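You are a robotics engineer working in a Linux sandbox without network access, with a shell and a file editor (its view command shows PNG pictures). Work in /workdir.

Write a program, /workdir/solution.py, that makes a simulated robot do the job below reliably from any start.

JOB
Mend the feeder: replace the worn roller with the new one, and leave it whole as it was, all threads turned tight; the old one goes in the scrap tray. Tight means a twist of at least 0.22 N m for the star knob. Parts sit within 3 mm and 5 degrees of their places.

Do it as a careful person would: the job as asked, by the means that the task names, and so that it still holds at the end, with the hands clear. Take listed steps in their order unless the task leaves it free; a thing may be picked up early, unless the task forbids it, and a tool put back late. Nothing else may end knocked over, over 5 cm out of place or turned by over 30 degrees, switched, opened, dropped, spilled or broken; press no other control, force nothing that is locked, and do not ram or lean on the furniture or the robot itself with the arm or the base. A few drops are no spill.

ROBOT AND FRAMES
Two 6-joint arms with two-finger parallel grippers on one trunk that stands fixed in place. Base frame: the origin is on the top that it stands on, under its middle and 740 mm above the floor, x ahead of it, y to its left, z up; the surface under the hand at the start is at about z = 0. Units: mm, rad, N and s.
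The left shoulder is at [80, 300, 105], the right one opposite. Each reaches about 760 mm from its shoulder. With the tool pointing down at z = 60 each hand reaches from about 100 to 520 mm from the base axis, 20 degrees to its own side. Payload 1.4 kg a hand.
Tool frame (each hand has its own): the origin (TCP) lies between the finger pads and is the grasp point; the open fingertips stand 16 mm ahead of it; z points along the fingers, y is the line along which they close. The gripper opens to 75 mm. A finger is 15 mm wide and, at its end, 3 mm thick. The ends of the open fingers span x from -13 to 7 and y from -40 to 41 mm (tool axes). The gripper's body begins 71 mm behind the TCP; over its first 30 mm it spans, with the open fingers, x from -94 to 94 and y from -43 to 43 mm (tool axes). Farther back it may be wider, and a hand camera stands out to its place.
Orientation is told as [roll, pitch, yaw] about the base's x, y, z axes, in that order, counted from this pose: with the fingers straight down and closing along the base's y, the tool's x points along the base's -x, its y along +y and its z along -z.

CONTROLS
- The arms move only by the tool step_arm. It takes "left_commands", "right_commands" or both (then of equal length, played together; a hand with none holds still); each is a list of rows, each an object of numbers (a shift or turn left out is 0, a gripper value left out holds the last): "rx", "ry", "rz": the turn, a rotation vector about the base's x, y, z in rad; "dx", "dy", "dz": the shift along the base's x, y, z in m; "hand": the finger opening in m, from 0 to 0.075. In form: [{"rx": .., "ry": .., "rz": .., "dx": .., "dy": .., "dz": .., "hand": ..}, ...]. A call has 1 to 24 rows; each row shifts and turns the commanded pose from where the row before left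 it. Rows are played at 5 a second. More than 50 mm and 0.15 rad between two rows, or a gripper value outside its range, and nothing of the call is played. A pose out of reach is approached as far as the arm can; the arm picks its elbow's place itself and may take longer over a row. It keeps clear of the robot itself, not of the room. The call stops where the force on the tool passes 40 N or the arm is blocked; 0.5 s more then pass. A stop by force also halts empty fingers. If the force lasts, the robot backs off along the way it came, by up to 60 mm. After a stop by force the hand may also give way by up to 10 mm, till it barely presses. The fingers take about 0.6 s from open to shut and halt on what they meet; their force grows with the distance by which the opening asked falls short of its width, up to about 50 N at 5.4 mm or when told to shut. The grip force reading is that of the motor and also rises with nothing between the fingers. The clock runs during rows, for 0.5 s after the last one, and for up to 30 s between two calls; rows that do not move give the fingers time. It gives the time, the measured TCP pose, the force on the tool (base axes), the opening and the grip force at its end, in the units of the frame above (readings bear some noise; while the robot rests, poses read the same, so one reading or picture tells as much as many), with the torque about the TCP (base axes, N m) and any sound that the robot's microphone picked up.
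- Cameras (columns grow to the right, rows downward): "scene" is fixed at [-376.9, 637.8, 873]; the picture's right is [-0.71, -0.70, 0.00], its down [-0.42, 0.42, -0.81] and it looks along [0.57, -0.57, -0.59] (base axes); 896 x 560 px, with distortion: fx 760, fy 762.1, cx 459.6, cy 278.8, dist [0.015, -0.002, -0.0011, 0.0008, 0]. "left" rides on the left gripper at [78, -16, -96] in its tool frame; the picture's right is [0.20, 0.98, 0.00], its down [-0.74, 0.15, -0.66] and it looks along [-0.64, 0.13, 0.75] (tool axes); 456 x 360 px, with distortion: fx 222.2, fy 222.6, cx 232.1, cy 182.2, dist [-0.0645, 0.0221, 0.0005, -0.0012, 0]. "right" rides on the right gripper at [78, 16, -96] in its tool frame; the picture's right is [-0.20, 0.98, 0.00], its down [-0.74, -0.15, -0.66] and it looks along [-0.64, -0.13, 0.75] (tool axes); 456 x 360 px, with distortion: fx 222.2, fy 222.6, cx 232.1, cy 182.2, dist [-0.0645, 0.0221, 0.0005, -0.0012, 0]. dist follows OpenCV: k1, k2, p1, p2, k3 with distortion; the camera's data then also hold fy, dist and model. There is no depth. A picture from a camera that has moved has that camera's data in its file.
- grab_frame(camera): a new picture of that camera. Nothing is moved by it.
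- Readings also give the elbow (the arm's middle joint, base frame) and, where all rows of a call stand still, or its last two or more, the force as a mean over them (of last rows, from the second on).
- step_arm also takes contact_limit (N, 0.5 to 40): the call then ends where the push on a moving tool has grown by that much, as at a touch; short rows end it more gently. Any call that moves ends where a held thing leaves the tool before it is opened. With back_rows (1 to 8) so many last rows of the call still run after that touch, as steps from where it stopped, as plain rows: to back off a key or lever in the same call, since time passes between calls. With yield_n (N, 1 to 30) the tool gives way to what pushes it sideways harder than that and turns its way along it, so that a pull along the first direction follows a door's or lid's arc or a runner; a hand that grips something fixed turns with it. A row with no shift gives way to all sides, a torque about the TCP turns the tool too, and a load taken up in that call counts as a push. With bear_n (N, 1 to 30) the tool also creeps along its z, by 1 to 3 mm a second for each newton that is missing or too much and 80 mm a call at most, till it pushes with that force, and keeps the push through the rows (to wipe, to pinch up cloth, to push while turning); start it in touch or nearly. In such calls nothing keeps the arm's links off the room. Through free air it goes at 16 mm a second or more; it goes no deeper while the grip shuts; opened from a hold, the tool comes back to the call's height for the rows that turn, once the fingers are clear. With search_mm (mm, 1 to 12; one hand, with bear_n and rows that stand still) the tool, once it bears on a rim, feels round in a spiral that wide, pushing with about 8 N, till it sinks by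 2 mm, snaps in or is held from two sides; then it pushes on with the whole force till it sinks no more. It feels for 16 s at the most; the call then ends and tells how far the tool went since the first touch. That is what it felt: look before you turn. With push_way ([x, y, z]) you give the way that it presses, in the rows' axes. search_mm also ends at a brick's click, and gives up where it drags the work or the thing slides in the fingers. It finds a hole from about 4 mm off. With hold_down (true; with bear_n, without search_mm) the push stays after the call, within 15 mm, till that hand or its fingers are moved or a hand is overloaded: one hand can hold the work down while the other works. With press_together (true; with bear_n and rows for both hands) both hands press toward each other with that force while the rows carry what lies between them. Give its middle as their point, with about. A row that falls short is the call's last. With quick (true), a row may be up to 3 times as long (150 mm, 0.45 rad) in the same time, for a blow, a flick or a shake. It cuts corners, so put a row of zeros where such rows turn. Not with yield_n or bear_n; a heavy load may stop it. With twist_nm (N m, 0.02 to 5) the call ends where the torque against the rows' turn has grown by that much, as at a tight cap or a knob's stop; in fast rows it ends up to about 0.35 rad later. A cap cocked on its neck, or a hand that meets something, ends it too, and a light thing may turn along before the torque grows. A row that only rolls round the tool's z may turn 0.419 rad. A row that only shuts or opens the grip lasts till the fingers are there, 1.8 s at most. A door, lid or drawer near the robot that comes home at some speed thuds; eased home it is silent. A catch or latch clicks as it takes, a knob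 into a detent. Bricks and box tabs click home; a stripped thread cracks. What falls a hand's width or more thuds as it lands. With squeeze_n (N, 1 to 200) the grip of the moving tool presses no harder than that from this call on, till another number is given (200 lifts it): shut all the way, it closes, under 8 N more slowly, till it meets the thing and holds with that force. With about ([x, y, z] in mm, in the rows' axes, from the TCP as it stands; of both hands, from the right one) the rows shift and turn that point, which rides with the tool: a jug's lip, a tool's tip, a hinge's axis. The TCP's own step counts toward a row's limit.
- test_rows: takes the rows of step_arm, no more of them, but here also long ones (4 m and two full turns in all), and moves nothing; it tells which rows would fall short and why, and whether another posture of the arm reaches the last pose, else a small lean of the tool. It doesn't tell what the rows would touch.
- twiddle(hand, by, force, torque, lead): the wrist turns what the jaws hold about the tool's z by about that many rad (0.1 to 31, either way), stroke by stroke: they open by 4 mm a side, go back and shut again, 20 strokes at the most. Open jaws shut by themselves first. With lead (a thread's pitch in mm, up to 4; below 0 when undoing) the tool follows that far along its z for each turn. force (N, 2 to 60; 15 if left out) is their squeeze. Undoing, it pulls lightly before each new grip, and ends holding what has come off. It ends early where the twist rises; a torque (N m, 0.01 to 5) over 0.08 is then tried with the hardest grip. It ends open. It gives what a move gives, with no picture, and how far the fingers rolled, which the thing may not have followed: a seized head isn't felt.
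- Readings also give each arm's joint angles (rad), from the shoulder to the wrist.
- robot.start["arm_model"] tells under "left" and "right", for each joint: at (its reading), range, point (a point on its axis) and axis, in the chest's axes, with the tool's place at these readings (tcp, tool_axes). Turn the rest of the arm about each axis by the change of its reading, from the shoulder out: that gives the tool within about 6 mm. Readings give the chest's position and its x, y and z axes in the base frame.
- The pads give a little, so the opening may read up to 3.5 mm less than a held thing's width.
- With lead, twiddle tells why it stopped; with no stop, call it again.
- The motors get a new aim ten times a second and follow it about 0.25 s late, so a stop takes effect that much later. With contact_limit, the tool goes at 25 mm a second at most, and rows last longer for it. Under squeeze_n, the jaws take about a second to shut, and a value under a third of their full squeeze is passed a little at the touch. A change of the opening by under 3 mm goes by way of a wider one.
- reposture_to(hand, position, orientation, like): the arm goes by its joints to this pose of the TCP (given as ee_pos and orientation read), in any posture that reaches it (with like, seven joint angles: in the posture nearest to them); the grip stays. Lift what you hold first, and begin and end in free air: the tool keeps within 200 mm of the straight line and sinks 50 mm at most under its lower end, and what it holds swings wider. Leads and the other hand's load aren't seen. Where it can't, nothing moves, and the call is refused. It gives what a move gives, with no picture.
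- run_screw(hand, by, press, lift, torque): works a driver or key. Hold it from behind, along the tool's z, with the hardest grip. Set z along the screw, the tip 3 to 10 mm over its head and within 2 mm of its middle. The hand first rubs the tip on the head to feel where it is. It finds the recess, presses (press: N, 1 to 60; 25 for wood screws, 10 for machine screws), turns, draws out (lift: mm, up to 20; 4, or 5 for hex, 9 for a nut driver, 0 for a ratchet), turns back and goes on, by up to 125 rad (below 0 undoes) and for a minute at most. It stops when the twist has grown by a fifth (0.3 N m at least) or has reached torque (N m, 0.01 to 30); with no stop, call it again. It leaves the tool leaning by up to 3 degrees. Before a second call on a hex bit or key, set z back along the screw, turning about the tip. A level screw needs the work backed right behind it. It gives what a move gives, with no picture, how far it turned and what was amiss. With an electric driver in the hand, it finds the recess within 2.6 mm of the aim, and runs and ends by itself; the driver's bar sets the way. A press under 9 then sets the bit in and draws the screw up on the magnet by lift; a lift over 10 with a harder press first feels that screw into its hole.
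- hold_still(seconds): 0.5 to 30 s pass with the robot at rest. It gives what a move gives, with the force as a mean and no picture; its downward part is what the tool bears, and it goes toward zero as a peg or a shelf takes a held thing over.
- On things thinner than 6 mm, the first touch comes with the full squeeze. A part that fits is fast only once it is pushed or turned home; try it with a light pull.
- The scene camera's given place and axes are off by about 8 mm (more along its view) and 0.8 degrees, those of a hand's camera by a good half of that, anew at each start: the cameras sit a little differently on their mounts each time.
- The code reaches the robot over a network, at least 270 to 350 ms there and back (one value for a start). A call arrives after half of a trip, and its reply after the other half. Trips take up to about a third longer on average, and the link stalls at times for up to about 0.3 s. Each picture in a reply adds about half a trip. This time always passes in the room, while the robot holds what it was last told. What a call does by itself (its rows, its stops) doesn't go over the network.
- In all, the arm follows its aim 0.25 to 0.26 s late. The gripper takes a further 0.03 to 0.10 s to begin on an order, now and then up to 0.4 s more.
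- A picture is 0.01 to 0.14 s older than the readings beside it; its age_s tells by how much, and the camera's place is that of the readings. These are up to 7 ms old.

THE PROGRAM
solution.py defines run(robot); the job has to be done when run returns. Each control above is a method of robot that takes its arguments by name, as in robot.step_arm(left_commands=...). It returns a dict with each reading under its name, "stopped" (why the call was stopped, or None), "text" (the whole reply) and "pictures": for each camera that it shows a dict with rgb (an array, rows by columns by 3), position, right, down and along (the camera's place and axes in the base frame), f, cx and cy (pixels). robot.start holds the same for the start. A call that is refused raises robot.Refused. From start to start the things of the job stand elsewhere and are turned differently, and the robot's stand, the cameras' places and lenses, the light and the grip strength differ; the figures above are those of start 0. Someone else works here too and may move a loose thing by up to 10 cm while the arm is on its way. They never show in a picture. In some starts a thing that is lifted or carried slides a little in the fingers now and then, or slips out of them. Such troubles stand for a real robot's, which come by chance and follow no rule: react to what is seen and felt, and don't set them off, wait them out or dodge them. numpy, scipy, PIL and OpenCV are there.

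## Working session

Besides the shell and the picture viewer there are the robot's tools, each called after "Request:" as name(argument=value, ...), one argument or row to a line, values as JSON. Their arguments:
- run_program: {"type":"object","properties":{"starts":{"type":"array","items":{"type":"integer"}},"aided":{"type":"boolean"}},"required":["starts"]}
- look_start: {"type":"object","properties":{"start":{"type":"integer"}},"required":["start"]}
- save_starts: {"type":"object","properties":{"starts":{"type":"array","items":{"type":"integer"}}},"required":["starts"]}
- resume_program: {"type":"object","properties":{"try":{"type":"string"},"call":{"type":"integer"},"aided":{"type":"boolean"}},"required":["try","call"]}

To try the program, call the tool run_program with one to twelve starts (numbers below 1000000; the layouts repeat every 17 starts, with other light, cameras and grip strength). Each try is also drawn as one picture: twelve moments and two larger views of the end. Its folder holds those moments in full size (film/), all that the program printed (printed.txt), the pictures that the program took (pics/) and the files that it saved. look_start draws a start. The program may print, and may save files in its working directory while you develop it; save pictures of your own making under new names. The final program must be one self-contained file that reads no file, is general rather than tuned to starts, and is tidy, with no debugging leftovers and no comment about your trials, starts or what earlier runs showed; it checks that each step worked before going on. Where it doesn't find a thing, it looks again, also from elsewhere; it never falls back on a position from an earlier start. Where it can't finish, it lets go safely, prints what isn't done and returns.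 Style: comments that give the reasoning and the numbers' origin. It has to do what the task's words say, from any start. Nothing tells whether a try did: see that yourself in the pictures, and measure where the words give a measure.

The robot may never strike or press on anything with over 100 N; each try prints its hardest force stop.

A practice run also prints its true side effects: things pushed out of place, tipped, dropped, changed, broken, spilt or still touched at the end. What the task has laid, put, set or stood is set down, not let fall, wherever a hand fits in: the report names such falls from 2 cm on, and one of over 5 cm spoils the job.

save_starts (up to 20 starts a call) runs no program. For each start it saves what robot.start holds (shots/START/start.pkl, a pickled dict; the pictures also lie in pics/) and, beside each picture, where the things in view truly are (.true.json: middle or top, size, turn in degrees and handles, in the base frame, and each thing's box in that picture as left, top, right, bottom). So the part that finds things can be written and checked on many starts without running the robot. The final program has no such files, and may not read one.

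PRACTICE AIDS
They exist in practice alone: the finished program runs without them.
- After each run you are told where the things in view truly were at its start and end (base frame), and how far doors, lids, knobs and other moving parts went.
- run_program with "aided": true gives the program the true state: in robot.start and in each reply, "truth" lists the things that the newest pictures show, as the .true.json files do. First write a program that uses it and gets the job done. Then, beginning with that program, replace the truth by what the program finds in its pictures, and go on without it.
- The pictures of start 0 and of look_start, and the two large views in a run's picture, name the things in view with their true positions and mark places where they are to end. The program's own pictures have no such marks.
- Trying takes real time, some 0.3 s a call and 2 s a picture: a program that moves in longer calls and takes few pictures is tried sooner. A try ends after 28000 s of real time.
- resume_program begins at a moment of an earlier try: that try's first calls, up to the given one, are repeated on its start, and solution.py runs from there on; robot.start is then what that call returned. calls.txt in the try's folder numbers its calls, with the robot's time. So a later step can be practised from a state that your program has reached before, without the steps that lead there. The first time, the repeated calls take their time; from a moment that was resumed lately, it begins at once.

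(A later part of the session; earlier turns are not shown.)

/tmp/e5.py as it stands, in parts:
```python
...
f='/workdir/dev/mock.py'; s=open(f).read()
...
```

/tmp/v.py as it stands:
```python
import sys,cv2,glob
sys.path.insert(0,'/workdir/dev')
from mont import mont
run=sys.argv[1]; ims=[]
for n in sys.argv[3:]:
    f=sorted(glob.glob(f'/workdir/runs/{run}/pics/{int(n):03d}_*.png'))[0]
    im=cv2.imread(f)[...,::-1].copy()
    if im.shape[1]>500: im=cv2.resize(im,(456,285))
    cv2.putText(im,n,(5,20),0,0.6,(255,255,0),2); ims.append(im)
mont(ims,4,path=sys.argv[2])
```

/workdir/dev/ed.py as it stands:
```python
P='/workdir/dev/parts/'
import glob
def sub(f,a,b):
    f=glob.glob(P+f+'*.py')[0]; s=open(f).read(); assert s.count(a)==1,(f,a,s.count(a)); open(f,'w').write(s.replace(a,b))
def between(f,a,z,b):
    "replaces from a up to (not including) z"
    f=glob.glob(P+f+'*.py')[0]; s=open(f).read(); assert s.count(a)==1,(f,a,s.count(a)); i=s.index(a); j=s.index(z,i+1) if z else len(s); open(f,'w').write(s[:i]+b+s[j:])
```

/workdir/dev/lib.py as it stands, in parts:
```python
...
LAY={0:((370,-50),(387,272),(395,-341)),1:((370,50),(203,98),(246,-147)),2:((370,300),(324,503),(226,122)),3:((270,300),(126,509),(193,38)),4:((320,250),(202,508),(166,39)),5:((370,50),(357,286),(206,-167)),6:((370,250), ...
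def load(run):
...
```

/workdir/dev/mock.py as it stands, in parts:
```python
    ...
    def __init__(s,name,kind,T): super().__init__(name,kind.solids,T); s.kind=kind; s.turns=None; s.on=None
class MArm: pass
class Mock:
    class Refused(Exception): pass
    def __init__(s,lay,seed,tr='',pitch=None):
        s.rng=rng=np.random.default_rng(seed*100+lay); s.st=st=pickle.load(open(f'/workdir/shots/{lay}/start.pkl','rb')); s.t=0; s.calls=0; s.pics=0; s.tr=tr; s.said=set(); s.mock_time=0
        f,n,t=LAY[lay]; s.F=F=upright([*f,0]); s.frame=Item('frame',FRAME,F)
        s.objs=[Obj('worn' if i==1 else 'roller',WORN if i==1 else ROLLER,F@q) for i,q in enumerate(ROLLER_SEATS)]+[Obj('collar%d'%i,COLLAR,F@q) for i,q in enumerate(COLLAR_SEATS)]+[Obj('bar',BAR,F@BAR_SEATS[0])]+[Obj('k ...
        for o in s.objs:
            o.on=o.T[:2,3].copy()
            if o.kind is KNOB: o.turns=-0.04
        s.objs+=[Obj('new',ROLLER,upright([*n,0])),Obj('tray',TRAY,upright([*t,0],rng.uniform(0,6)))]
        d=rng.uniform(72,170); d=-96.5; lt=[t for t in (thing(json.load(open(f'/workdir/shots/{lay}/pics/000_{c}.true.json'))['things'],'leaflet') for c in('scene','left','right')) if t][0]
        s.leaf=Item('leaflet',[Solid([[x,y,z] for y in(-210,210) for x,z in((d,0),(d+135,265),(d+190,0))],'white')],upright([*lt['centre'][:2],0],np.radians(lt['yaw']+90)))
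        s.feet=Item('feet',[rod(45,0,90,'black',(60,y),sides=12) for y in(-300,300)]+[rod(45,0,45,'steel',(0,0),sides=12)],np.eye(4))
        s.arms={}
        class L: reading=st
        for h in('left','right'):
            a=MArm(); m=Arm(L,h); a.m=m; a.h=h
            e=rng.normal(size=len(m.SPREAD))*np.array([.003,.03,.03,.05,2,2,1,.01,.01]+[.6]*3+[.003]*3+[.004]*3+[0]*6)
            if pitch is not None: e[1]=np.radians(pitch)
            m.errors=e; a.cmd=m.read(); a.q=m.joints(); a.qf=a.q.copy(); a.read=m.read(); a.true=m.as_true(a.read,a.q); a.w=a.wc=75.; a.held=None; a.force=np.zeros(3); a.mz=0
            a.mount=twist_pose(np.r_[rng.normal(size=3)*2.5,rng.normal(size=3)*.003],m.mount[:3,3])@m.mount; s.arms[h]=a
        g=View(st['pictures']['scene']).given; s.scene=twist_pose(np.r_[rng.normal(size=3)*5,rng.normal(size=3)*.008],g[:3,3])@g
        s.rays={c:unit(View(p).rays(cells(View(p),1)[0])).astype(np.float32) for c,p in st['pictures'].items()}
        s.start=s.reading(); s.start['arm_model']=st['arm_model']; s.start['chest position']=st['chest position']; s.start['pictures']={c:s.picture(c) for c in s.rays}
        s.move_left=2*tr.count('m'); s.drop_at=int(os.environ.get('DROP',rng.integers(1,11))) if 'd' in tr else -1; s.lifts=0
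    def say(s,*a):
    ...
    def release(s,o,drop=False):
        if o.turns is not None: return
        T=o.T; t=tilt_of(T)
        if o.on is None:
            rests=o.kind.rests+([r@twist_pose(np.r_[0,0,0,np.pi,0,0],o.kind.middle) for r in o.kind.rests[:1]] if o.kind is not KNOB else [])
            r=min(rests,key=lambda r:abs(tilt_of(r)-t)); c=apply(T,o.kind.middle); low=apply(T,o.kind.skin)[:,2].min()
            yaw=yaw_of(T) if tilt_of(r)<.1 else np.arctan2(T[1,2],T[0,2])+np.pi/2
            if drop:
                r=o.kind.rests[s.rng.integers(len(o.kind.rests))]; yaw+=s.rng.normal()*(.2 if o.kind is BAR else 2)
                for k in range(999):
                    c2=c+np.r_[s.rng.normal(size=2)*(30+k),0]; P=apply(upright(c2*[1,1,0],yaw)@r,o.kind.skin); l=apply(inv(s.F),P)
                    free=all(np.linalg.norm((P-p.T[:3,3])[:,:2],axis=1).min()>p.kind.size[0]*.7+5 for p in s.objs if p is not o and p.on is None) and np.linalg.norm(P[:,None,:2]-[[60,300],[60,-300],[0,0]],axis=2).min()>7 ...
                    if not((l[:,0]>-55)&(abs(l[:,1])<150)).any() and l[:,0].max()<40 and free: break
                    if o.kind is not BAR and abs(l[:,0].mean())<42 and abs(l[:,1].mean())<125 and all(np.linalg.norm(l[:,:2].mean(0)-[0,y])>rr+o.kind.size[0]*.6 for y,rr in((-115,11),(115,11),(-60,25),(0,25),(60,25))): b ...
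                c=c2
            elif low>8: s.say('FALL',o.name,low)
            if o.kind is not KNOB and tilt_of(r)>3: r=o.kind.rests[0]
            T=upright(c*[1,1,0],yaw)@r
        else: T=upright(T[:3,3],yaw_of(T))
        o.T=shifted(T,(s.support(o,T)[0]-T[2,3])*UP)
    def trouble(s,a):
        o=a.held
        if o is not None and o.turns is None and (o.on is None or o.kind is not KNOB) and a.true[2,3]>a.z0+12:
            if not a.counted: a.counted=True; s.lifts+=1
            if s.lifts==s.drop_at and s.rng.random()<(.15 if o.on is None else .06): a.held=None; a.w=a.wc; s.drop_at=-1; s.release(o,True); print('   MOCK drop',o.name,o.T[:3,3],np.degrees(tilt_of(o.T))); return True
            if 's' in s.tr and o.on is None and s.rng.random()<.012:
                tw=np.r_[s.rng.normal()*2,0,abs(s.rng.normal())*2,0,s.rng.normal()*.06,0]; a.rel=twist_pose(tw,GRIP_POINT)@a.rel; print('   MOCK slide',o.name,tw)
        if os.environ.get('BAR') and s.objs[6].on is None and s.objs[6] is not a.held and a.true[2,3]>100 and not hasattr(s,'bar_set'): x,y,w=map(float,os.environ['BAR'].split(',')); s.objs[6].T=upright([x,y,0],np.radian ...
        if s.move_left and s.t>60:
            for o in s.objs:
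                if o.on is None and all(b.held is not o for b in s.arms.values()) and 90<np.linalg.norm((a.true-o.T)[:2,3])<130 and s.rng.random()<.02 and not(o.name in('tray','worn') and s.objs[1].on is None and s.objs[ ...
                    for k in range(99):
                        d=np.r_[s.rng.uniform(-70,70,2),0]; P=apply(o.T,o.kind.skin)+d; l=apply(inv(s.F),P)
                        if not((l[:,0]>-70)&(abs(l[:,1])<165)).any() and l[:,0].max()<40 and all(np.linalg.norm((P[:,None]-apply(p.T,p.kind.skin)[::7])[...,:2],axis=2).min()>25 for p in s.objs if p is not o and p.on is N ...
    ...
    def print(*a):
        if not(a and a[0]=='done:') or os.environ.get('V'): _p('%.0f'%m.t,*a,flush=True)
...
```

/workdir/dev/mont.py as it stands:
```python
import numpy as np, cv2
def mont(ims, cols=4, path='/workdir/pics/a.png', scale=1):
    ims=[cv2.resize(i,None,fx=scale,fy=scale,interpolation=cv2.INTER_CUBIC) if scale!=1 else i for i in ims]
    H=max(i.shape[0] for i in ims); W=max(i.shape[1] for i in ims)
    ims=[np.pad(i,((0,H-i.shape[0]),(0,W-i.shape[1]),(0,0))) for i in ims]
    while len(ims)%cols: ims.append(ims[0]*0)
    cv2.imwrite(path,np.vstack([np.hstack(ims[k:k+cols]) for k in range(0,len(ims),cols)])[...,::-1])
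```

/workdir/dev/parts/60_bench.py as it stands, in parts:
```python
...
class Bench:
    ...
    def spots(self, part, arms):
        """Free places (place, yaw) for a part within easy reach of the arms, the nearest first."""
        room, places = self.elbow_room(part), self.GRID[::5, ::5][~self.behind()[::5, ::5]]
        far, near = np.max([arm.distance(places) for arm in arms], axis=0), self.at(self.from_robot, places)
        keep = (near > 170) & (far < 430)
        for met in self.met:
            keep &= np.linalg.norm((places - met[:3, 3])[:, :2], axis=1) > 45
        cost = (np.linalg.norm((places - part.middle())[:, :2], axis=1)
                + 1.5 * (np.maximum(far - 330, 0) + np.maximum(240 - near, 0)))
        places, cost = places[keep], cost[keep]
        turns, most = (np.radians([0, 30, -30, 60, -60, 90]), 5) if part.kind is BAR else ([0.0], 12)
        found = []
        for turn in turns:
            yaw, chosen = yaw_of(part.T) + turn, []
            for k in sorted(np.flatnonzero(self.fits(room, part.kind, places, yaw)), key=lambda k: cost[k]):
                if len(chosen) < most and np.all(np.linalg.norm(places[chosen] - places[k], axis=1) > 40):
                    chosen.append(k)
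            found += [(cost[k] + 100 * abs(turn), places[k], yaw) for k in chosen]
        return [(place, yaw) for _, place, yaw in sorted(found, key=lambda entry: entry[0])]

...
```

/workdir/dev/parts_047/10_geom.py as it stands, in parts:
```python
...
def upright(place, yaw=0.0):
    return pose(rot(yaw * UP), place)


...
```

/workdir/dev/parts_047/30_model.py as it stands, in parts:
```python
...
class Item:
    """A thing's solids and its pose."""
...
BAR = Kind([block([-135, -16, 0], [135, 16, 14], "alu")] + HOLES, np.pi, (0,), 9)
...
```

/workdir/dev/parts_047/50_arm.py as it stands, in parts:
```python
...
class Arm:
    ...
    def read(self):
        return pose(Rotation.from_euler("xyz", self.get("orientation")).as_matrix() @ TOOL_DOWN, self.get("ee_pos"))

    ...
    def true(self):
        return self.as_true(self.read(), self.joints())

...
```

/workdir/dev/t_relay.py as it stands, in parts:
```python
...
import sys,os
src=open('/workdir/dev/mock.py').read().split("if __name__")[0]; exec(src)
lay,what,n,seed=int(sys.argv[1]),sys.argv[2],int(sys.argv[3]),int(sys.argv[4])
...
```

```bash
cd /workdir; sed -i '1i from functools import partial' dev/parts/10_geom.py; awk 'length>120' dev/parts/*.py; (timeout 500 python3 dev/t_relay.py 15 bar 30 1 > /tmp/mk/r1_15.txt 2>&1 & timeout 500 python3 dev/t_relay.py 0 bar 24 1 > /tmp/mk/r1_0.txt 2>&1; wait); cat /tmp/mk/r1_*.txt | cut -c1-150
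```

```text
R 0 bar 0 [137.  32.] -111 ok takes 2 tests 154 sim 121 cpu 11
R 0 bar 1 [388. 342.] -91 ok takes 1 tests 0 sim 30 cpu 4
R 0 bar 2 [ 257. -327.] -72 ok takes 1 tests 3 sim 28 cpu 4
R 0 bar 3 [149. 177.] 6 ok takes 1 tests 9 sim 35 cpu 6
R 0 bar 4 [209. -52.] -81 ok takes 2 tests 137 sim 106 cpu 10
R 0 bar 5 [ 143. -131.] 109 ok takes 1 tests 5 sim 30 cpu 4
R 0 bar 6 [111.  53.] -106 ok takes 3 tests 209 sim 158 cpu 17
R 0 bar 7 [ 168. -154.] -21 ok takes 1 tests 8 sim 29 cpu 4
R 0 bar 8 [ 220. -505.] -23 ok takes 1 tests 0 sim 27 cpu 3
R 0 bar 9 [ 273. -423.] 98 ok takes 2 tests 9 sim 57 cpu 6
R 0 bar 10 [206.  34.] 61 ok takes 1 tests 6 sim 31 cpu 3
R 0 bar 11 [316. 415.] 76 ok takes 2 tests 14 sim 68 cpu 8
R 0 bar 12 [254. 272.] -34 ok takes 2 tests 48 sim 80 cpu 9
R 0 bar 13 [ 157. -427.] 53 ok takes 1 tests 6 sim 32 cpu 3
R 0 bar 14 [189. -79.] -43 ok takes 1 tests 8 sim 30 cpu 3
R 0 bar 15 [ 231. -497.] -34 ok takes 1 tests 0 sim 26 cpu 3
R 0 bar 16 [ 276. -365.] 113 ok takes 2 tests 16 sim 60 cpu 6
R 0 bar 17 [157. -30.] -79 ok takes 2 tests 181 sim 122 cpu 9
R 0 bar 18 [223. 306.] 42 ok takes 2 tests 34 sim 75 cpu 8
R 0 bar 19 [257. 317.] -30 ok takes 2 tests 62 sim 85 cpu 9
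R 0 bar 20 [ 248. -379.] -68 ok takes 1 tests 0 sim 26 cpu 4
R 0 bar 21 [ 226. -342.] -90 ok takes 1 tests 6 sim 30 cpu 4
R 0 bar 22 [143.  13.] -116 ok takes 2 tests 268 sim 160 cpu 12
R 0 bar 23 [114. 146.] 21 ok takes 1 tests 9 sim 35 cpu 5
29    calibrate left -> _  2.4s
29    locate new roller _ 0.28 -> False  
29    locate new roller _ 0.28 -> False  
29    locate new roller _ 0.28 -> True  
29    search new roller _ -> None  
29    locate scrap tray _ 0.28 -> False  
29    locate scrap tray _ 0.28 -> False  
29    locate scrap tray _ 0.28 -> True  
29    search scrap tray _ -> None  
29    winder left knob -> W(left,0,90)  
34    sight_knob W(left,0,90) -> 97.02  
96    pulls_off -> False  
104    pulls_off -> False  
111    pulls_off -> True  
114    carry left _ -> (_,<[375.0, 345.0, 0.0] y30 t0>)  
124    track left left knob -> True  
124    put left <[375.0, 345.0, 0.0] y30 t0> -> None  
124 done: take off the left knob
124    winder right knob -> W(left,0.17,90)  
132    sight_knob W(left,0.17,90) -> 96.88  
199    pulls_off -> False  
206    pulls_off -> True  
211    carry left _ -> (_,<[270.0, 105.0, 0.0] y-75 t0>)  
221    track left right knob -> True  
221    put left <[270.0, 105.0, 0.0] y-75 t0> -> None  
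221 done: take off the right knob
221    plan bar _ _ None -> (left,<[0.0, 0.0, 19.0] y180 t0>)  
232    take left bar <[0.0, 0.0, 19.0] y180 t0> -> None  
235    carry left _ -> (_,<[270.0, 300.0, 0.0] y90 t0>)  
245    track left bar -> True  
245    put left <[270.0, 300.0, 0.0] y90 t0> -> None  
245 done: take off the bar
245    plan collar _ _ None -> (left,<[0.0, 0.0, 20.0] y-30 t0>)  
257    take left collar <[0.0, 0.0, 20.0] y-30 t0> -> None  1.6s
259    carry left _ -> (_,<[210.0, 120.0, 0.0] y15 t0>)  
269    track left collar -> True  
269    put left <[210.0, 120.0, 0.0] y15 t0> -> None  
269 done: take off the collar
270    plan worn roller _ _ None -> (left,<[0.0, 0.0, 37.0] y-75 t0>)  
284    take left worn roller <[0.0, 0.0, 37.0] y-75 t0> -> None  1.8s
289    carry left _ -> (_,<[222.6, -137.5, 4.0] y45 t0>)  
289    track left scrap tray -> True  
298    track left worn roller -> True  
298    put left <[222.7, -137.6, 4.0] y45 t0> -> None  
298 done: put the worn roller in the scrap tray
298    plan new roller _ _ None -> (left,<[0.0, 0.0, 37.0] y-60 t0>)  
301    track left new roller -> True  
309    take left new roller <[0.0, 0.0, 37.0] y-60 t0> -> None  
312    carry left _ -> (_,<[370.3, 148.0, 22.0] y-30 t0>)  
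314    line_up left <[370.3, 148.0, 22.0] y-30 t0> -> None  
316    push_to left <[370.3, 148.0, 22.0] y-30 t0> 89.00 2 -> True  
320    push_to left <[370.3, 148.0, 22.0] y-30 t0> 22.00 6 -> True  
323    insert left -> None  
323 done: put on the new roller
323    plan collar _ _ None -> (left,<[0.0, 0.0, 20.0] y-45 t0>)  
327    track left collar -> True  
335    take left collar <[0.0, 0.0, 20.0] y-45 t0> -> None  
338    carry left _ -> (_,<[370.3, 148.0, 64.0] y30 t0>)  
340    line_up left <[370.3, 148.0, 64.0] y30 t0> -> None  
342    push_to left <[370.3, 148.0, 64.0] y30 t0> 89.00 2 -> True  
344    push_to left <[370.3, 148.0, 64.0] y30 t0> 64.00 6 -> True  
347    insert left -> None  
347 done: put on the collar
347    plan bar _ _ None -> (left,<[0.0, 0.0, 19.0] y180 t0>)  
351    track left bar -> True  
359    take left bar <[0.0, 0.0, 19.0] y180 t0> -> None  2.0s
362    carry left _ -> (_,<[370.3, 148.0, 83.0] y90 t0>)  
365    line_up left <[370.3, 148.0, 83.0] y90 t0> -> None  
366    push_to left <[370.3, 148.0, 83.0] y90 t0> 101.50 2 -> True  
368    push_to left <[370.3, 148.0, 83.0] y90 t0> 83.00 6 -> True  
371    insert left -> None  
371 done: put on the bar
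371    winder right knob -> W(left,0.17,90)  
371    plan right knob _ _ _ -> (left,<[-1.7, 0.0, 23.9] y-0 t10>)  
374    track left right knob -> True  
382    take left right knob <[-1.7, 0.0, 23.9] y-0 t10> -> None  1.7s
385    carry left _ -> (_,<[370.0, 33.0, 97.0] y-15 t0>)  
387    line_up left <[370.0, 33.0, 97.0] y-15 t0> -> None  
395    pulls_off -> False  
395    start_thread W(left,0.17,90) -> None  
472    wring 0.44 -> True  
475    sight_knob W(left,0.17,90) -> 97.17  
475 done: put on the right knob
475    winder left knob -> W(left,0,90)  
475    plan left knob _ _ _ -> (left,<[0.0, 0.0, 24.0] y-0 t0>)  
480    track left left knob -> True  
490    take left left knob <[0.0, 0.0, 24.0] y-0 t0> -> None  
493    carry left _ -> (_,<[370.6, 263.0, 97.0] y19 t0>)  
495    line_up left <[370.6, 263.0, 97.0] y19 t0> -> None  
503    pulls_off -> False  
503    start_thread W(left,0,90) -> None  
580    wring 0.43 -> True  
583    sight_knob W(left,0,90) -> 97.15  
583 done: put on the left knob
RESULT ['13', '1', 'n'] ('OK', [0.43, 0.43]) tests 1 sim 587 calls 248 pics 62 cpu 33 (mock 17)
R 15 bar 0 [197. 120.] 51 ok takes 1 tests 1 sim 29 cpu 4
R 15 bar 1 [194. 217.] -67 ok takes 2 tests 259 sim 149 cpu 13
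R 15 bar 2 [106. 504.] 63 ok takes 2 tests 21 sim 62 cpu 8
R 15 bar 3 [226. 146.] 75 ok takes 1 tests 0 sim 27 cpu 4
R 15 bar 4 [ 179. -244.] -24 ok takes 2 tests 41 sim 98 cpu 11
R 15 bar 5 [250. 526.] 174 ok takes 1 tests 0 sim 27 cpu 3
R 15 bar 6 [  85. -110.] -155 ok takes 1 tests 4 sim 34 cpu 4
R 15 bar 7 [203.  97.] -116 ok takes 2 tests 181 sim 123 cpu 10
R 15 bar 8 [ 149. -129.] -63 ok takes 2 tests 429 sim 236 cpu 14
R 15 bar 9 [259. 408.] -148 ok takes 1 tests 1 sim 25 cpu 3
R 15 bar 10 [208. 479.] -49 ok takes 1 tests 0 sim 29 cpu 4
R 15 bar 11 [113. 478.] 102 ok takes 2 tests 21 sim 69 cpu 9
R 15 bar 12 [214.  51.] -96 ok takes 2 tests 201 sim 128 cpu 12
R 15 bar 13 [226. 398.] 117 ok takes 1 tests 2 sim 27 cpu 5
R 15 bar 14 [273. 463.] 144 ok takes 1 tests 0 sim 26 cpu 5
R 15 bar 15 [266. 245.] 99 ok takes 1 tests 1 sim 25 cpu 3
R 15 bar 16 [ 61. 487.] 45 ok takes 2 tests 193 sim 126 cpu 10
R 15 bar 17 [257. 521.] -40 ok takes 1 tests 0 sim 29 cpu 4
R 15 bar 18 [ 67. 470.] 44 ok takes 2 tests 193 sim 126 cpu 9
R 15 bar 19 [ 62. 105.] -176 ok takes 1 tests 1 sim 29 cpu 4
R 15 bar 20 [103. 538.] -139 ok takes 1 tests 0 sim 27 cpu 4
R 15 bar 21 [187. 359.] 97 ok takes 1 tests 2 sim 28 cpu 4
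R 15 bar 22 [205. 380.] 69 ok takes 2 tests 21 sim 62 cpu 7
R 15 bar 23 [97. 57.] 110 ok takes 1 tests 1 sim 29 cpu 4
R 15 bar 24 [269. 535.] -31 ok takes 1 tests 0 sim 30 cpu 5
R 15 bar 25 [166. 378.] -87 ok takes 1 tests 1 sim 28 cpu 5
R 15 bar 26 [266. 436.] -106 ok takes 1 tests 0 sim 26 cpu 4
R 15 bar 27 [104. -76.] -155 ok takes 1 tests 4 sim 32 cpu 5
R 15 bar 28 [188. 344.] -50 ok takes 1 tests 2 sim 32 cpu 4
R 15 bar 29 [ 69. 455.] -169 ok takes 1 tests 2 sim 29 cpu 4
29    calibrate left -> _  1.8s
29    locate new roller _ 0.28 -> False  
29    locate new roller _ 0.28 -> True  
29    search new roller _ -> None  
29    locate scrap tray _ 0.28 -> True  
29    search scrap tray _ -> None  
29    winder left knob -> W(left,0,90)  
35    sight_knob W(left,0,90) -> 97.02  
102    pulls_off -> False  
109    pulls_off -> True  
113    carry left _ -> (_,<[270.0, 495.0, 0.0] y45 t0>)  
123    track left left knob -> True  
123    put left <[270.0, 495.0, 0.0] y45 t0> -> None  
123 done: take off the left knob
123    winder right knob -> W(left,0,90)  
132    sight_knob W(left,0,90) -> 96.94  
198    pulls_off -> False  
205    pulls_off -> True  
211    carry left _ -> (_,<[165.0, 165.0, 0.0] y-75 t0>)  
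221    track left right knob -> True  
221    put left <[165.0, 165.0, 0.0] y-75 t0> -> None  
221 done: take off the right knob
221    plan bar _ _ None -> (left,<[0.0, 0.0, 19.0] y-0 t0>)  
236    take left bar <[0.0, 0.0, 19.0] y-0 t0> -> None  1.7s
241    carry left _ -> (_,<[195.0, 615.0, 0.0] y90 t0>)  
251    track left bar -> True  
251    put left <[195.0, 615.0, 0.0] y90 t0> -> None  
251 done: take off the bar
251    plan collar _ _ None -> (left,<[0.0, 0.0, 20.0] y-0 t0>)  
265    take left collar <[0.0, 0.0, 20.0] y-0 t0> -> None  
269    carry left _ -> (_,<[255.0, 555.0, 0.0] y60 t0>)  
279    track left collar -> True  
279    put left <[255.0, 555.0, 0.0] y60 t0> -> None  
279 done: take off the collar
279    plan worn roller _ _ None -> (left,<[0.0, 0.0, 37.0] y-75 t0>)  
295    take left worn roller <[0.0, 0.0, 37.0] y-75 t0> -> None  
299    carry left _ -> (_,<[198.7, 36.9, 4.0] y15 t0>)  
299    track left scrap tray -> True  
308    track left worn roller -> True  
308    put left <[198.8, 36.7, 4.0] y15 t0> -> None  
308 done: put the worn roller in the scrap tray
309    plan new roller _ _ None -> (left,<[0.0, 0.0, 37.0] y75 t0>)  
317    track left new roller -> True  
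324    take left new roller <[0.0, 0.0, 37.0] y75 t0> -> None  
331    carry left _ -> (_,<[273.5, 299.4, 22.0] y-165 t0>)  
333    line_up left <[273.5, 299.4, 22.0] y-165 t0> -> None  
335    push_to left <[273.5, 299.4, 22.0] y-165 t0> 89.00 2 -> True  
339    push_to left <[273.5, 299.4, 22.0] y-165 t0> 22.00 6 -> True  
341    insert left -> None  
341 done: put on the new roller
342    plan collar _ _ None -> (left,<[0.0, 0.0, 20.0] y-15 t0>)  
348    track left collar -> True  
356    take left collar <[0.0, 0.0, 20.0] y-15 t0> -> None  
361    carry left _ -> (_,<[273.5, 299.4, 64.0] y15 t0>)  
364    line_up left <[273.5, 299.4, 64.0] y15 t0> -> None  
365    push_to left <[273.5, 299.4, 64.0] y15 t0> 89.00 2 -> True  
367    push_to left <[273.5, 299.4, 64.0] y15 t0> 64.00 6 -> True  
370    insert left -> None  
370 done: put on the collar
370    plan bar _ _ None -> (left,<[0.0, 0.0, 19.0] y-0 t0>)  
376    track left bar -> True  
384    take left bar <[0.0, 0.0, 19.0] y-0 t0> -> None  1.6s
389    carry left _ -> (_,<[273.5, 299.4, 83.0] y91 t0>)  
392    line_up left <[273.5, 299.4, 83.0] y91 t0> -> None  
393    push_to left <[273.5, 299.4, 83.0] y91 t0> 101.50 2 -> True  
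395    push_to left <[273.5, 299.4, 83.0] y91 t0> 83.00 6 -> True  
398    insert left -> None  
398 done: put on the bar
398    winder right knob -> W(left,0,90)  
398    plan right knob _ _ _ -> (left,<[0.0, 0.0, 24.0] y-0 t0>)  
406    track left right knob -> True  
414    take left right knob <[0.0, 0.0, 24.0] y-0 t0> -> None  
418    carry left _ -> (_,<[274.6, 184.4, 97.0] y-3 t0>)  
421    line_up left <[274.6, 184.4, 97.0] y-3 t0> -> None  
429    pulls_off -> False  
429    start_thread W(left,0,90) -> None  
506    wring 0.43 -> True  
509    sight_knob W(left,0,90) -> 97.21  
509 done: put on the right knob
509    winder left knob -> W(left,0,90)  
509    plan left knob _ _ _ -> (left,<[0.0, 0.0, 24.0] y-0 t0>)  
514    track left left knob -> True  
524    take left left knob <[0.0, 0.0, 24.0] y-0 t0> -> None  
527    carry left _ -> (_,<[272.4, 414.4, 97.0] y54 t0>)  
529    line_up left <[272.4, 414.4, 97.0] y54 t0> -> None  
537    pulls_off -> False  
537    start_thread W(left,0,90) -> None  
612    wring 0.43 -> True  
615    sight_knob W(left,0,90) -> 96.72  
615 done: put on the left knob
RESULT ['3', '1', 'n'] ('OK', [0.43, 0.32]) tests 8 sim 618 calls 259 pics 62 cpu 30 (mock 16)
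27    calibrate left -> _  1.9s
28    locate new roller _ 0.28 -> True  
28    search new roller _ -> None  
28    locate scrap tray _ 0.28 -> False  
28    locate scrap tray _ 0.28 -> False  
28    locate scrap tray _ 0.28 -> True  
28    search scrap tray _ -> None  
28    winder left knob -> W(left,0,90)  
34    sight_knob W(left,0,90) -> 96.93  
95    pulls_off -> False  
103    pulls_off -> False  
110    pulls_off -> True  
113    carry left _ -> (_,<[315.0, 495.0, 0.0] y60 t0>)  
123    track left left knob -> True  
123    put left <[315.0, 495.0, 0.0] y60 t0> -> None  
123 done: take off the left knob
123    winder right knob -> W(left,0,90)  
131    sight_knob W(left,0,90) -> 96.96  
193    pulls_off -> False  
201    pulls_off -> False  
207    pulls_off -> True  
212    carry left _ -> (_,<[315.0, 90.0, 0.0] y-45 t0>)  
222    track left right knob -> True  
222    put left <[315.0, 90.0, 0.0] y-45 t0> -> None  
222 done: take off the right knob
222    plan bar _ _ None -> (left,<[0.0, 0.0, 19.0] y-0 t0>)  
235    take left bar <[0.0, 0.0, 19.0] y-0 t0> -> None  
239    carry left _ -> (_,<[135.0, 555.0, 0.0] y90 t0>)  
249    track left bar -> True  
249    put left <[135.0, 555.0, 0.0] y90 t0> -> None  
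249 done: take off the bar
249    plan collar _ _ None -> (left,<[0.0, 0.0, 20.0] y-0 t0>)  
263    take left collar <[0.0, 0.0, 20.0] y-0 t0> -> None  
266    carry left _ -> (_,<[225.0, 150.0, 0.0] y-75 t0>)  
276    track left collar -> True  
276    put left <[225.0, 150.0, 0.0] y-75 t0> -> None  
276 done: take off the collar
276    plan worn roller _ _ None -> (left,<[0.0, 0.0, 37.0] y-75 t0>)  
290    take left worn roller <[0.0, 0.0, 37.0] y-75 t0> -> None  
293    carry left _ -> (_,<[219.7, 15.5, 3.7] y15 t0>)  
294    track left scrap tray -> True  
303    track left worn roller -> True  
303    put left <[219.8, 15.3, 3.7] y15 t0> -> None  
303 done: put the worn roller in the scrap tray
303    plan new roller _ _ None -> (left,<[0.0, 0.0, 37.0] y45 t0>)  
310    track left new roller -> True  
317    take left new roller <[0.0, 0.0, 37.0] y45 t0> -> None  
323    carry left _ -> (_,<[317.7, 295.1, 22.0] y-135 t0>)  
325    line_up left <[317.7, 295.1, 22.0] y-135 t0> -> None  
326    push_to left <[317.7, 295.1, 22.0] y-135 t0> 89.00 2 -> True  
330    push_to left <[317.7, 295.1, 22.0] y-135 t0> 22.00 6 -> True  
333    insert left -> None  
333 done: put on the new roller
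333    plan collar _ _ None -> (left,<[0.0, 0.0, 20.0] y30 t0>)  
337    track left collar -> True  
346    take left collar <[0.0, 0.0, 20.0] y30 t0> -> None  
349    carry left _ -> (_,<[317.7, 295.1, 64.0] y-30 t0>)  
352    line_up left <[317.7, 295.1, 64.0] y-30 t0> -> None  
353    push_to left <[317.7, 295.1, 64.0] y-30 t0> 89.00 2 -> True  
355    push_to left <[317.7, 295.1, 64.0] y-30 t0> 64.00 6 -> True  
358    insert left -> None  
358 done: put on the collar
358    plan bar _ _ None -> (left,<[0.0, 0.0, 19.0] y-0 t0>)  
363    track left bar -> True  
371    take left bar <[0.0, 0.0, 19.0] y-0 t0> -> None  
376    carry left _ -> (_,<[317.7, 295.1, 83.0] y90 t0>)  
378    line_up left <[317.7, 295.1, 83.0] y90 t0> -> None  
379    push_to left <[317.7, 295.1, 83.0] y90 t0> 101.50 2 -> True  
381    push_to left <[317.7, 295.1, 83.0] y90 t0> 83.00 6 -> True  
384    insert left -> None  
384 done: put on the bar
384    winder right knob -> W(left,0,90)  
384    plan right knob _ _ _ -> (left,<[0.0, 0.0, 24.0] y-0 t0>)  
390    track left right knob -> True  
398    take left right knob <[0.0, 0.0, 24.0] y-0 t0> -> None  
401    carry left _ -> (_,<[317.2, 180.1, 97.0] y1 t0>)  
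403    line_up left <[317.2, 180.1, 97.0] y1 t0> -> None  
411    pulls_off -> False  
411    start_thread W(left,0,90) -> None  
488    wring 0.43 -> True  
491    sight_knob W(left,0,90) -> 97.10  
491 done: put on the right knob
491    winder left knob -> W(left,0,90)  
491    plan left knob _ _ _ -> (left,<[0.0, 0.0, 24.0] y-0 t0>)  
496    track left left knob -> True  
505    take left left knob <[0.0, 0.0, 24.0] y-0 t0> -> None  
507    carry left _ -> (_,<[318.1, 410.1, 97.0] y49 t0>)  
509    line_up left <[318.1, 410.1, 97.0] y49 t0> -> None  
518    pulls_off -> False  
518    start_thread W(left,0,90) -> None  
594    wring 0.43 -> True  
597    sight_knob W(left,0,90) -> 96.98  
597 done: put on the left knob
RESULT ['8', '1', 'n'] ('OK', [0.43, 0.43]) tests 4 sim 600 calls 254 pics 62 cpu 27 (mock 13)
```

```bash
cd /workdir; mkdir -p /tmp/rl; cat > /tmp/rl/go.sh <<'EOF'
cd /workdir
for l in $1; do timeout 600 nice python3 dev/t_relay.py $l $2 $3 $4 > /tmp/rl/$2_$l_$4_$l.txt 2>&1; done
EOF
(setsid nohup bash /tmp/rl/go.sh "1 2 3 4 5 6 7" bar 10 2 >/dev/null 2>&1 &); (setsid nohup bash /tmp/rl/go.sh "8 10 11 12 13 14 16" bar 10 2 >/dev/null 2>&1 &); ls runs/047_start212/pics | grep png | tr '\n' ' '
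```

```text
000_left.png 000_right.png 000_scene.png 007_scene.png 009_left.png 011_left.png 014_left.png 017_left.png 020_left.png 021_scene.png 023_left.png 026_left.png 057_left.png 059_left.png 066_left.png 069_left.png 071_left.png 098_left.png 100_left.png 107_left.png 109_left.png 112_left.png 118_left.png 120_left.png 127_left.png 129_left.png 132_left.png 136_left.png 142_left.png 143_scene.png 147_left.png 149_left.png 154_left.png 157_left.png 165_left.png 167_left.png 169_left.png 173_left.png 175_left.png 179_left.png 181_left.png 188_left.png 190_left.png 192_left.png 197_left.png 199_left.png 205_left.png 209_left.png 211_left.png 215_left.png 217_left.png 219_left.png 227_left.png 229_left.png 233_left.png 237_left.png 242_left.png 248_left.png 250_left.png 258_left.png 260_left.png 265_left.png 272_left.png 274_left.png 276_left.png 278_left.png 280_left.png 283_left.png 286_left.png 288_left.png 315_left.png 318_left.png 320_left.png 324_left.png 326_left.png 329_left.png 356_left.png 
```

```bash
cd /workdir; python3 /tmp/v.py 047_start212 pics/a.png 129 132 136 142 143 147 149 154 157 165 167 169 173 175 179 181
```

```text
(no output)
```

View /workdir/pics/a.png

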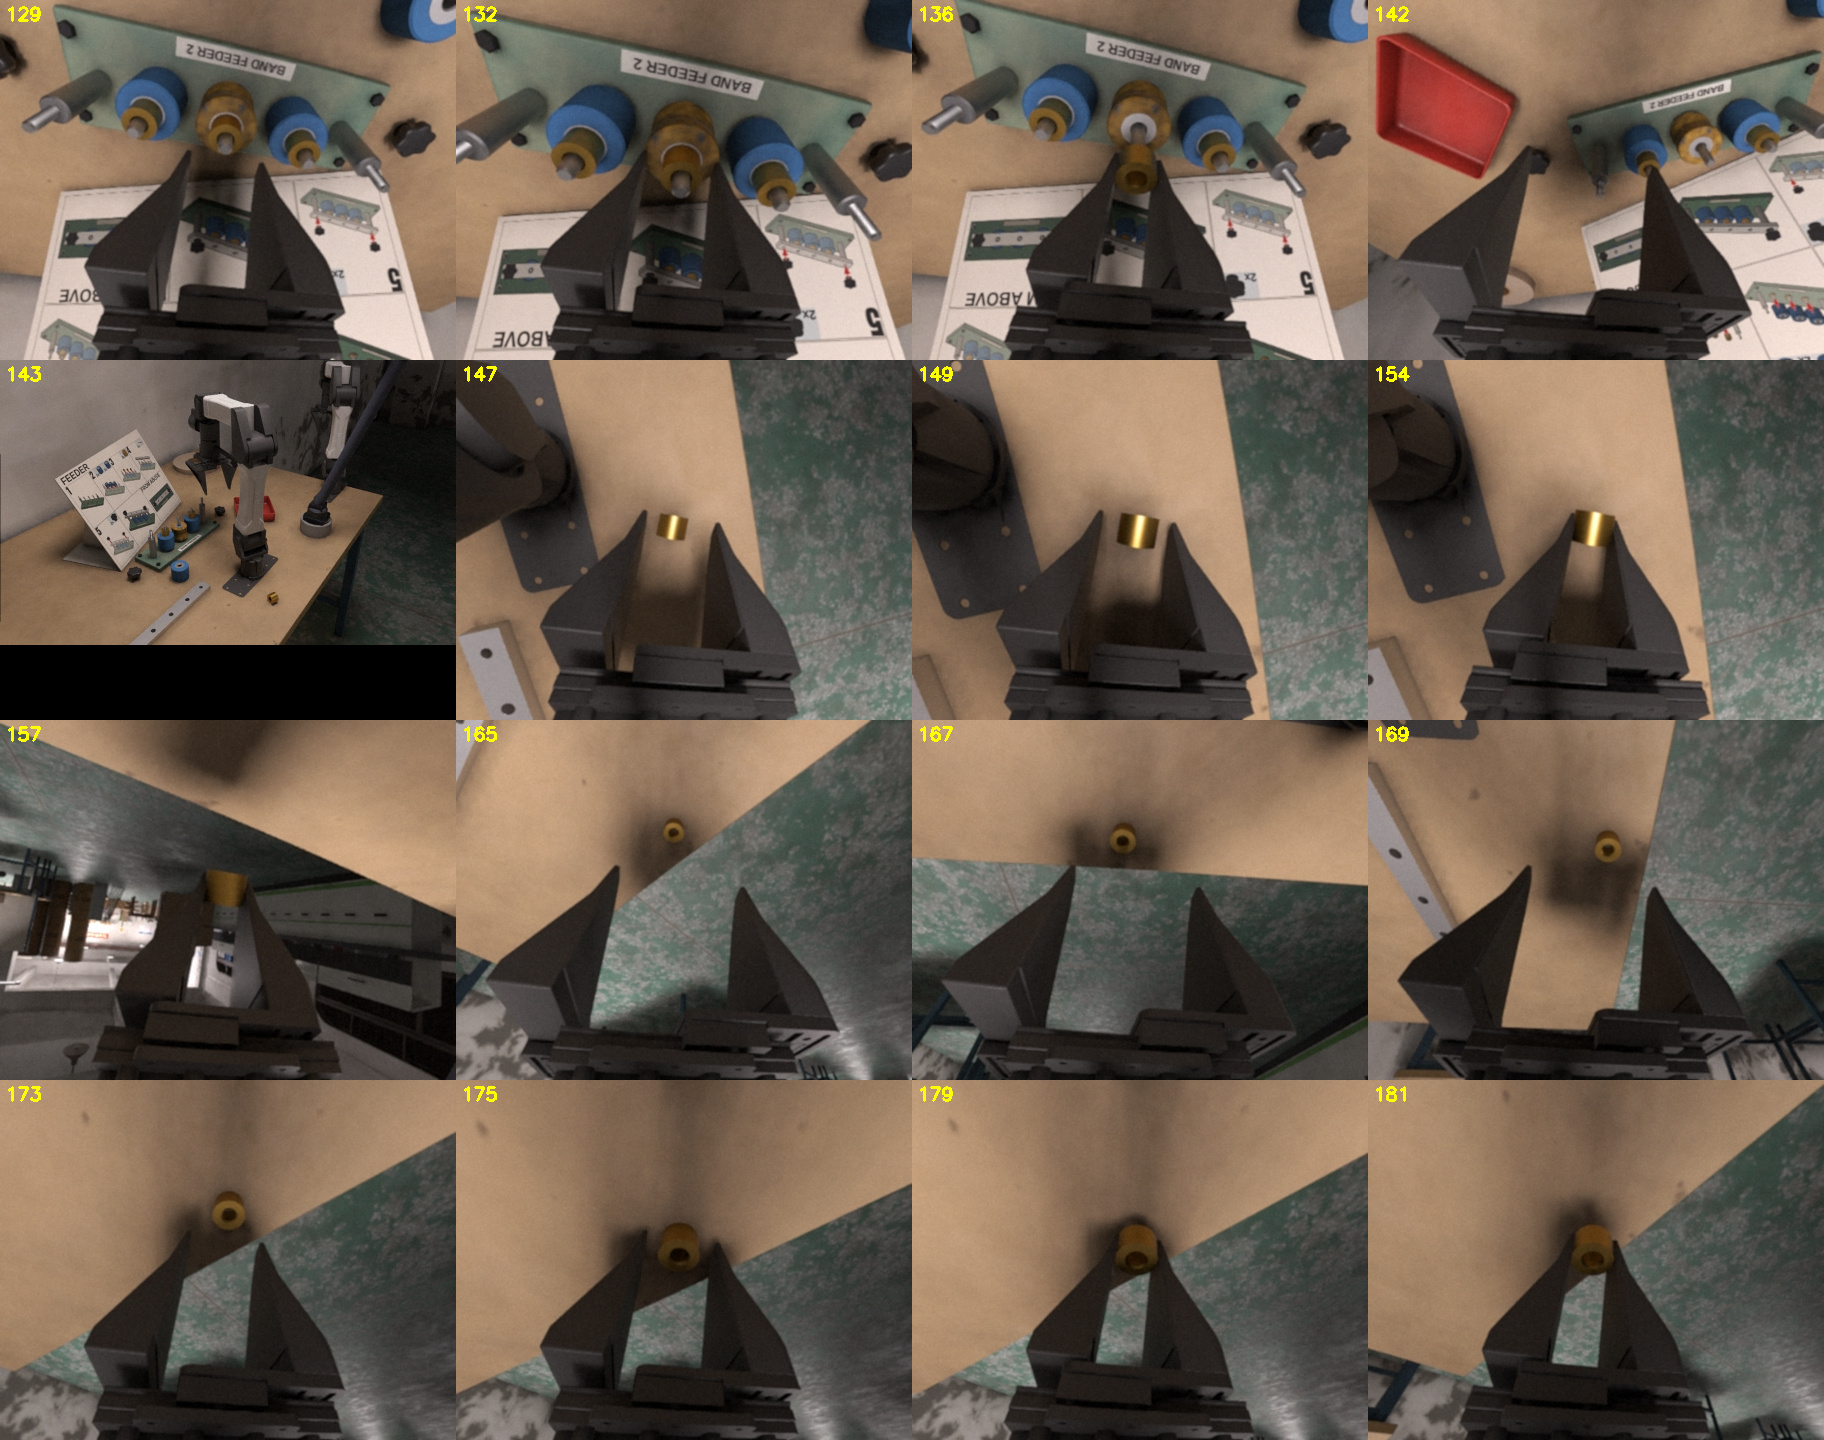

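```bash
cd /workdir; cat /tmp/rl/bar_*.txt | grep -v " ok takes [12] " | cut -c1-150; cat /tmp/rl/bar_*.txt | grep -c "^R"; grep -n "^LAY" dev/lib.py | cut -c1-900; python3 - <<'EOF'
import json
for l in range(17):
    out=[]
    for c in ('scene','left','right'):
        for t in json.load(open(f'/workdir/shots/{l}/pics/000_{c}.true.json'))['things']:
            if t['name']=='leaflet' and 'centre' in t: out=[t['centre'],t['yaw']]
    print(l,out,end='; ')
EOF
```

```text
0
22:LAY={0:((370,-50),(387,272),(395,-341)),1:((370,50),(203,98),(246,-147)),2:((370,300),(324,503),(226,122)),3:((270,300),(126,509),(193,38)),4:((320,250),(202,508),(166,39)),5:((370,50),(357,286),(206,-167)),6:((370,250),(350,496),(300,-91)),7:((370,50),(242,107),(255,-141)),8:((320,300),(211,426),(223,20)),9:((320,300),(134,441),(155,48)),10:((370,50),(354,341),(209,-226)),11:((320,200),(255,461),(275,-47)),12:((320,250),(201,410),(319,-23)),13:((370,150),(215,49),(223,-136)),14:((370,50),(273,200),(416,-234)),15:((370,150),(196,204),(293,-160)),16:((370,200),(236,478),(264,-119))}
0 [[655.0, -90.0, 133.0], -72.0]; 1 [[617.0, 115.0, 133.0], -94.0]; 2 [[668.0, 259.0, 133.0], -86.0]; 3 [[456.0, 237.0, 133.0], -95.0]; 4 [[539.0, 230.0, 133.0], -104.0]; 5 [[604.0, 96.0, 133.0], -82.0]; 6 [[571.0, 175.0, 133.0], -85.0]; 7 [[558.0, 46.0, 133.0], -93.0]; 8 [[516.0, 328.0, 133.0], -73.0]; 9 [[620.0, 294.0, 133.0], -93.0]; 10 [[623.0, 18.0, 133.0], -86.0]; 11 [[597.0, 171.0, 133.0], -109.0]; 12 [[618.0, 187.0, 133.0], -103.0]; 13 [[594.0, 168.0, 133.0], -86.0]; 14 [[667.0, 106.0, 133.0], -88.0]; 15 [[579.0, 223.0, 133.0], -100.0]; 16 [[594.0, 131.0, 133.0], -92.0]; cat: '/tmp/rl/bar_*.txt': No such file or directory
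cat: '/tmp/rl/bar_*.txt': No such file or directory
```

```bash
cd /workdir; ls /tmp/rl; sleep 100; cat /tmp/rl/*.txt | grep -v " ok takes [12] " | cut -c1-150; cat /tmp/rl/*.txt | grep -c "^R"
```

```text
go.sh
0
cat: '/tmp/rl/*.txt': No such file or directory
cat: '/tmp/rl/*.txt': No such file or directory
```

```bash
cd /workdir; ps aux | grep -c t_relay; cat /tmp/rl/go.sh; which setsid nohup timeout nice
```

```text
1
cd /workdir
for l in $1; do timeout 600 nice python3 dev/t_relay.py $l $2 $3 $4 > /tmp/rl/$2_$l_$4_$l.txt 2>&1; done
/bin/nohup
/bin/timeout
/bin/nicewhich: no setsid in (/usr/local/sbin:/usr/local/bin:/usr/sbin:/usr/bin:/sbin:/bin)
```

```bash
cd /workdir; cat > /tmp/e2.py <<'EOF'
exec(open('/workdir/dev/ed.py').read())
sub('60','''        keep = (near > 170) & (far < 430)
''','''        keep = (near > 170) & (far < 430) & (places[:, 0] > self.pillars[0, 0])      # the bench ends behind the feet
''')
s=open('/workdir/dev/mock.py').read()
s=s.replace("pickle.load(open(f'/workdir/shots/{lay}/start.pkl','rb'))","pickle.load(open(f'/workdir/shots/{lay%17}/start.pkl','rb'))")
s=s.replace("        f,n,t=LAY[lay]; s.F=F=upright([*f,0]);","        f,n,t,lf,fy=(*LAY[lay],None,0) if lay<17 else novel(lay); s.F=F=upright([*f,0],fy);")
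s=s.replace("f'/workdir/shots/{lay}/pics/000_{c}.true.json'","f'/workdir/shots/{lay%17}/pics/000_{c}.true.json'")
s=s.replace("        s.leaf=Item(","        lt=lf or lt\n        s.leaf=Item(")
s=s.replace("class MArm: pass","""class MArm: pass
def novel(lay):
    r=np.random.default_rng(lay); f=np.array([r.choice([270,320,370,420],p=[.15,.3,.4,.15]),r.choice(np.arange(-300,351,50))]); side=r.choice([1,-1],p=[.75,.25])
    if f[0]==270: f[1]=300*np.sign(f[1]+1)
    def ok(p,rad): return (abs(p[0]-f[0])>55+rad or abs(p[1]-f[1])>150+rad) and 120<p[0]<f[0]+50 and 135+rad*.5<min(np.hypot(p[0]-60,p[1]-y) for y in(-300,300))<400 and np.hypot(*p)>120+rad
    while True:
        n=f+r.uniform(-330,330,2); t=f+r.uniform(-340,340,2)
        if ok(n,35) and ok(t,85) and np.linalg.norm(n-t)>150 and np.linalg.norm(n-f)<340 and np.linalg.norm(t-f)<350 and side*(n[1]-t[1])>0: break
    lf=dict(centre=[f[0]+r.uniform(186,300),f[1]+r.uniform(-75,75)],yaw=-90+r.uniform(-19,19))
    print('LAYOUT',f,n.round(),t.round(),np.round(lf['centre']),round(lf['yaw']))
    return f,n,t,lf,0""")
open('/workdir/dev/mock.py','w').write(s)
EOF
python3 /tmp/e2.py; awk 'length>120' dev/parts/*.py; cat > /tmp/rl/go.sh <<'EOF'
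cd /workdir
for l in $1; do timeout 400 nice python3 dev/t_relay.py $l $2 $3 $4 > /tmp/rl/${2}_${l}_$4.txt 2>&1; done
EOF
cat > /tmp/rl/nov.sh <<'EOF'
cd /workdir
for l in $1; do V=1 timeout 240 nice python3 dev/mock.py $l 1 $2 > /tmp/rl/nov_${l}_$2.log 2>&1; done
EOF
nohup bash /tmp/rl/go.sh "1 2 3 5 7 10 11 13 14" bar 10 2 >/dev/null 2>&1 &
nohup bash /tmp/rl/nov.sh "$(seq 100 119)" n >/dev/null 2>&1 &
sleep 420; cat /tmp/rl/bar*.txt | grep -v " ok takes [12] " | cut -c1-150; cat /tmp/rl/bar*.txt | grep -c "^R"; for f in /tmp/rl/nov_*_n.log; do grep -E -v "^[0-9]+    [a-z]|done:" $f | cut -c1-170; done
```

```text
50
LAYOUT [ 370 -250] [ 277. -291.] [ 213. -473.] [ 582. -259.] -75
RESULT ['100', '1', 'n'] ('OK', [0.32, 0.32]) tests 5 sim 593 calls 250 pics 62 cpu 27 (mock 14)
LAYOUT [420 150] [296. 128.] [265. 311.] [614. 185.] -77
RESULT ['101', '1', 'n'] ('OK', [0.33, 0.43]) tests 3 sim 631 calls 264 pics 62 cpu 31 (mock 17)
LAYOUT [320  50] [186. 172.] [295. 316.] [570. 124.] -100
RESULT ['102', '1', 'n'] ('OK', [0.43, 0.43]) tests 6 sim 643 calls 272 pics 67 cpu 33 (mock 16)
LAYOUT [ 320 -250] [ 167. -479.] [ 330. -572.] [ 592. -176.] -103
RESULT ['103', '1', 'n'] ('OK', [0.43, 0.43]) tests 4 sim 601 calls 252 pics 62 cpu 33 (mock 16)
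LAYOUT [ 370 -100] [158.   9.] [ 286. -382.] [585. -69.] -71
RESULT ['104', '1', 'n'] ('OK', [0.43, 0.43]) tests 6 sim 661 calls 283 pics 67 cpu 33 (mock 17)
LAYOUT [370 350] [269. 464.] [357. 112.] [566. 425.] -109
RESULT ['105', '1', 'n'] ('OK', [0.43, 0.43]) tests 0 sim 602 calls 249 pics 62 cpu 26 (mock 14)
LAYOUT [420   0] [396. 307.] [ 174. -119.] [628. -27.] -107
RESULT ['106', '1', 'n'] ('OK', [0.43, 0.43]) tests 2 sim 647 calls 268 pics 67 cpu 37 (mock 16)
LAYOUT [370 300] [236. 274.] [209.  47.] [635. 253.] -72
RESULT ['107', '1', 'n'] ('OK', [0.43, 0.43]) tests 1 sim 601 calls 251 pics 62 cpu 26 (mock 13)
LAYOUT [420 350] [322. 262.] [180. 165.] [647. 415.] -73
```

```bash
cd /workdir; python3 - <<'EOF'
s=open('/workdir/dev/mock.py').read()
s=s.replace("a.held=None; a.w=a.wc; s.drop_at=-1;","a.held=None; a.w=a.wc; s.drops=getattr(s,'drops',0)+1; s.drop_at=s.lifts+int(s.rng.integers(1,4)) if s.drops<s.tr.count('d') else -1;")
s=s.replace("rng.integers(1,11))) if 'd' in tr","rng.integers(1,11 if tr.count('d')<2 else 5))) if 'd' in tr")
# dropped things do not overlap the plate's bolts
s=s.replace("if o.kind is not BAR and abs(l[:,0].mean())<42 and abs(l[:,1].mean())<125 and","if o.kind is not BAR and abs(l[:,0].mean())<42 and abs(l[:,1].mean())<105 and")
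open('/workdir/dev/mock.py','w').write(s)
EOF
sleep 330; cat /tmp/rl/bar*.txt | grep -v " ok takes [12] " | cut -c1-150; cat /tmp/rl/bar*.txt | grep -c "^R"; for f in /tmp/rl/nov_1{08,09,1?}_n.log; do grep -E -v "^[0-9]+    [a-z]|done:" $f | cut -c1-170; done
```

```text
   MOCK t=447 OUT of reach [301.82  63.99 150.29]
89
LAYOUT [420 350] [322. 262.] [180. 165.] [647. 415.] -73
RESULT ['108', '1', 'n'] ('OK', [0.32, 0.43]) tests 2 sim 596 calls 251 pics 62 cpu 31 (mock 15)
LAYOUT [ 370 -100] [ 232. -280.] [349. 168.] [646. -42.] -95
RESULT ['109', '1', 'n'] ('OK', [0.43, 0.43]) tests 4 sim 675 calls 287 pics 67 cpu 34 (mock 15)
LAYOUT [420 100] [415. 303.] [ 379. -212.] [705.  41.] -78
RESULT ['110', '1', 'n'] ('OK', [0.43, 0.43]) tests 0 sim 702 calls 299 pics 72 cpu 55 (mock 18)
LAYOUT [320 200] [245. 415.] [ 279. -106.] [534. 228.] -79
RESULT ['111', '1', 'n'] ('OK', [0.43, 0.43]) tests 4 sim 602 calls 255 pics 62 cpu 31 (mock 15)
LAYOUT [270 300] [164.  55.] [293. 541.] [565. 375.] -95
RESULT ['112', '1', 'n'] ('OK', [0.43, 0.43]) tests 8 sim 605 calls 257 pics 62 cpu 35 (mock 17)
LAYOUT [270 300] [236. 577.] [310.  27.] [466. 250.] -78
RESULT ['113', '1', 'n'] ('OK', [0.32, 0.32]) tests 3 sim 605 calls 253 pics 62 cpu 32 (mock 16)
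LAYOUT [370 300] [234. 531.] [294. -37.] [581. 300.] -99
RESULT ['114', '1', 'n'] ('OK', [0.32, 0.43]) tests 3 sim 609 calls 254 pics 62 cpu 36 (mock 18)
LAYOUT [ 370 -150] [376. 132.] [226.  99.] [644. -81.] -87
```

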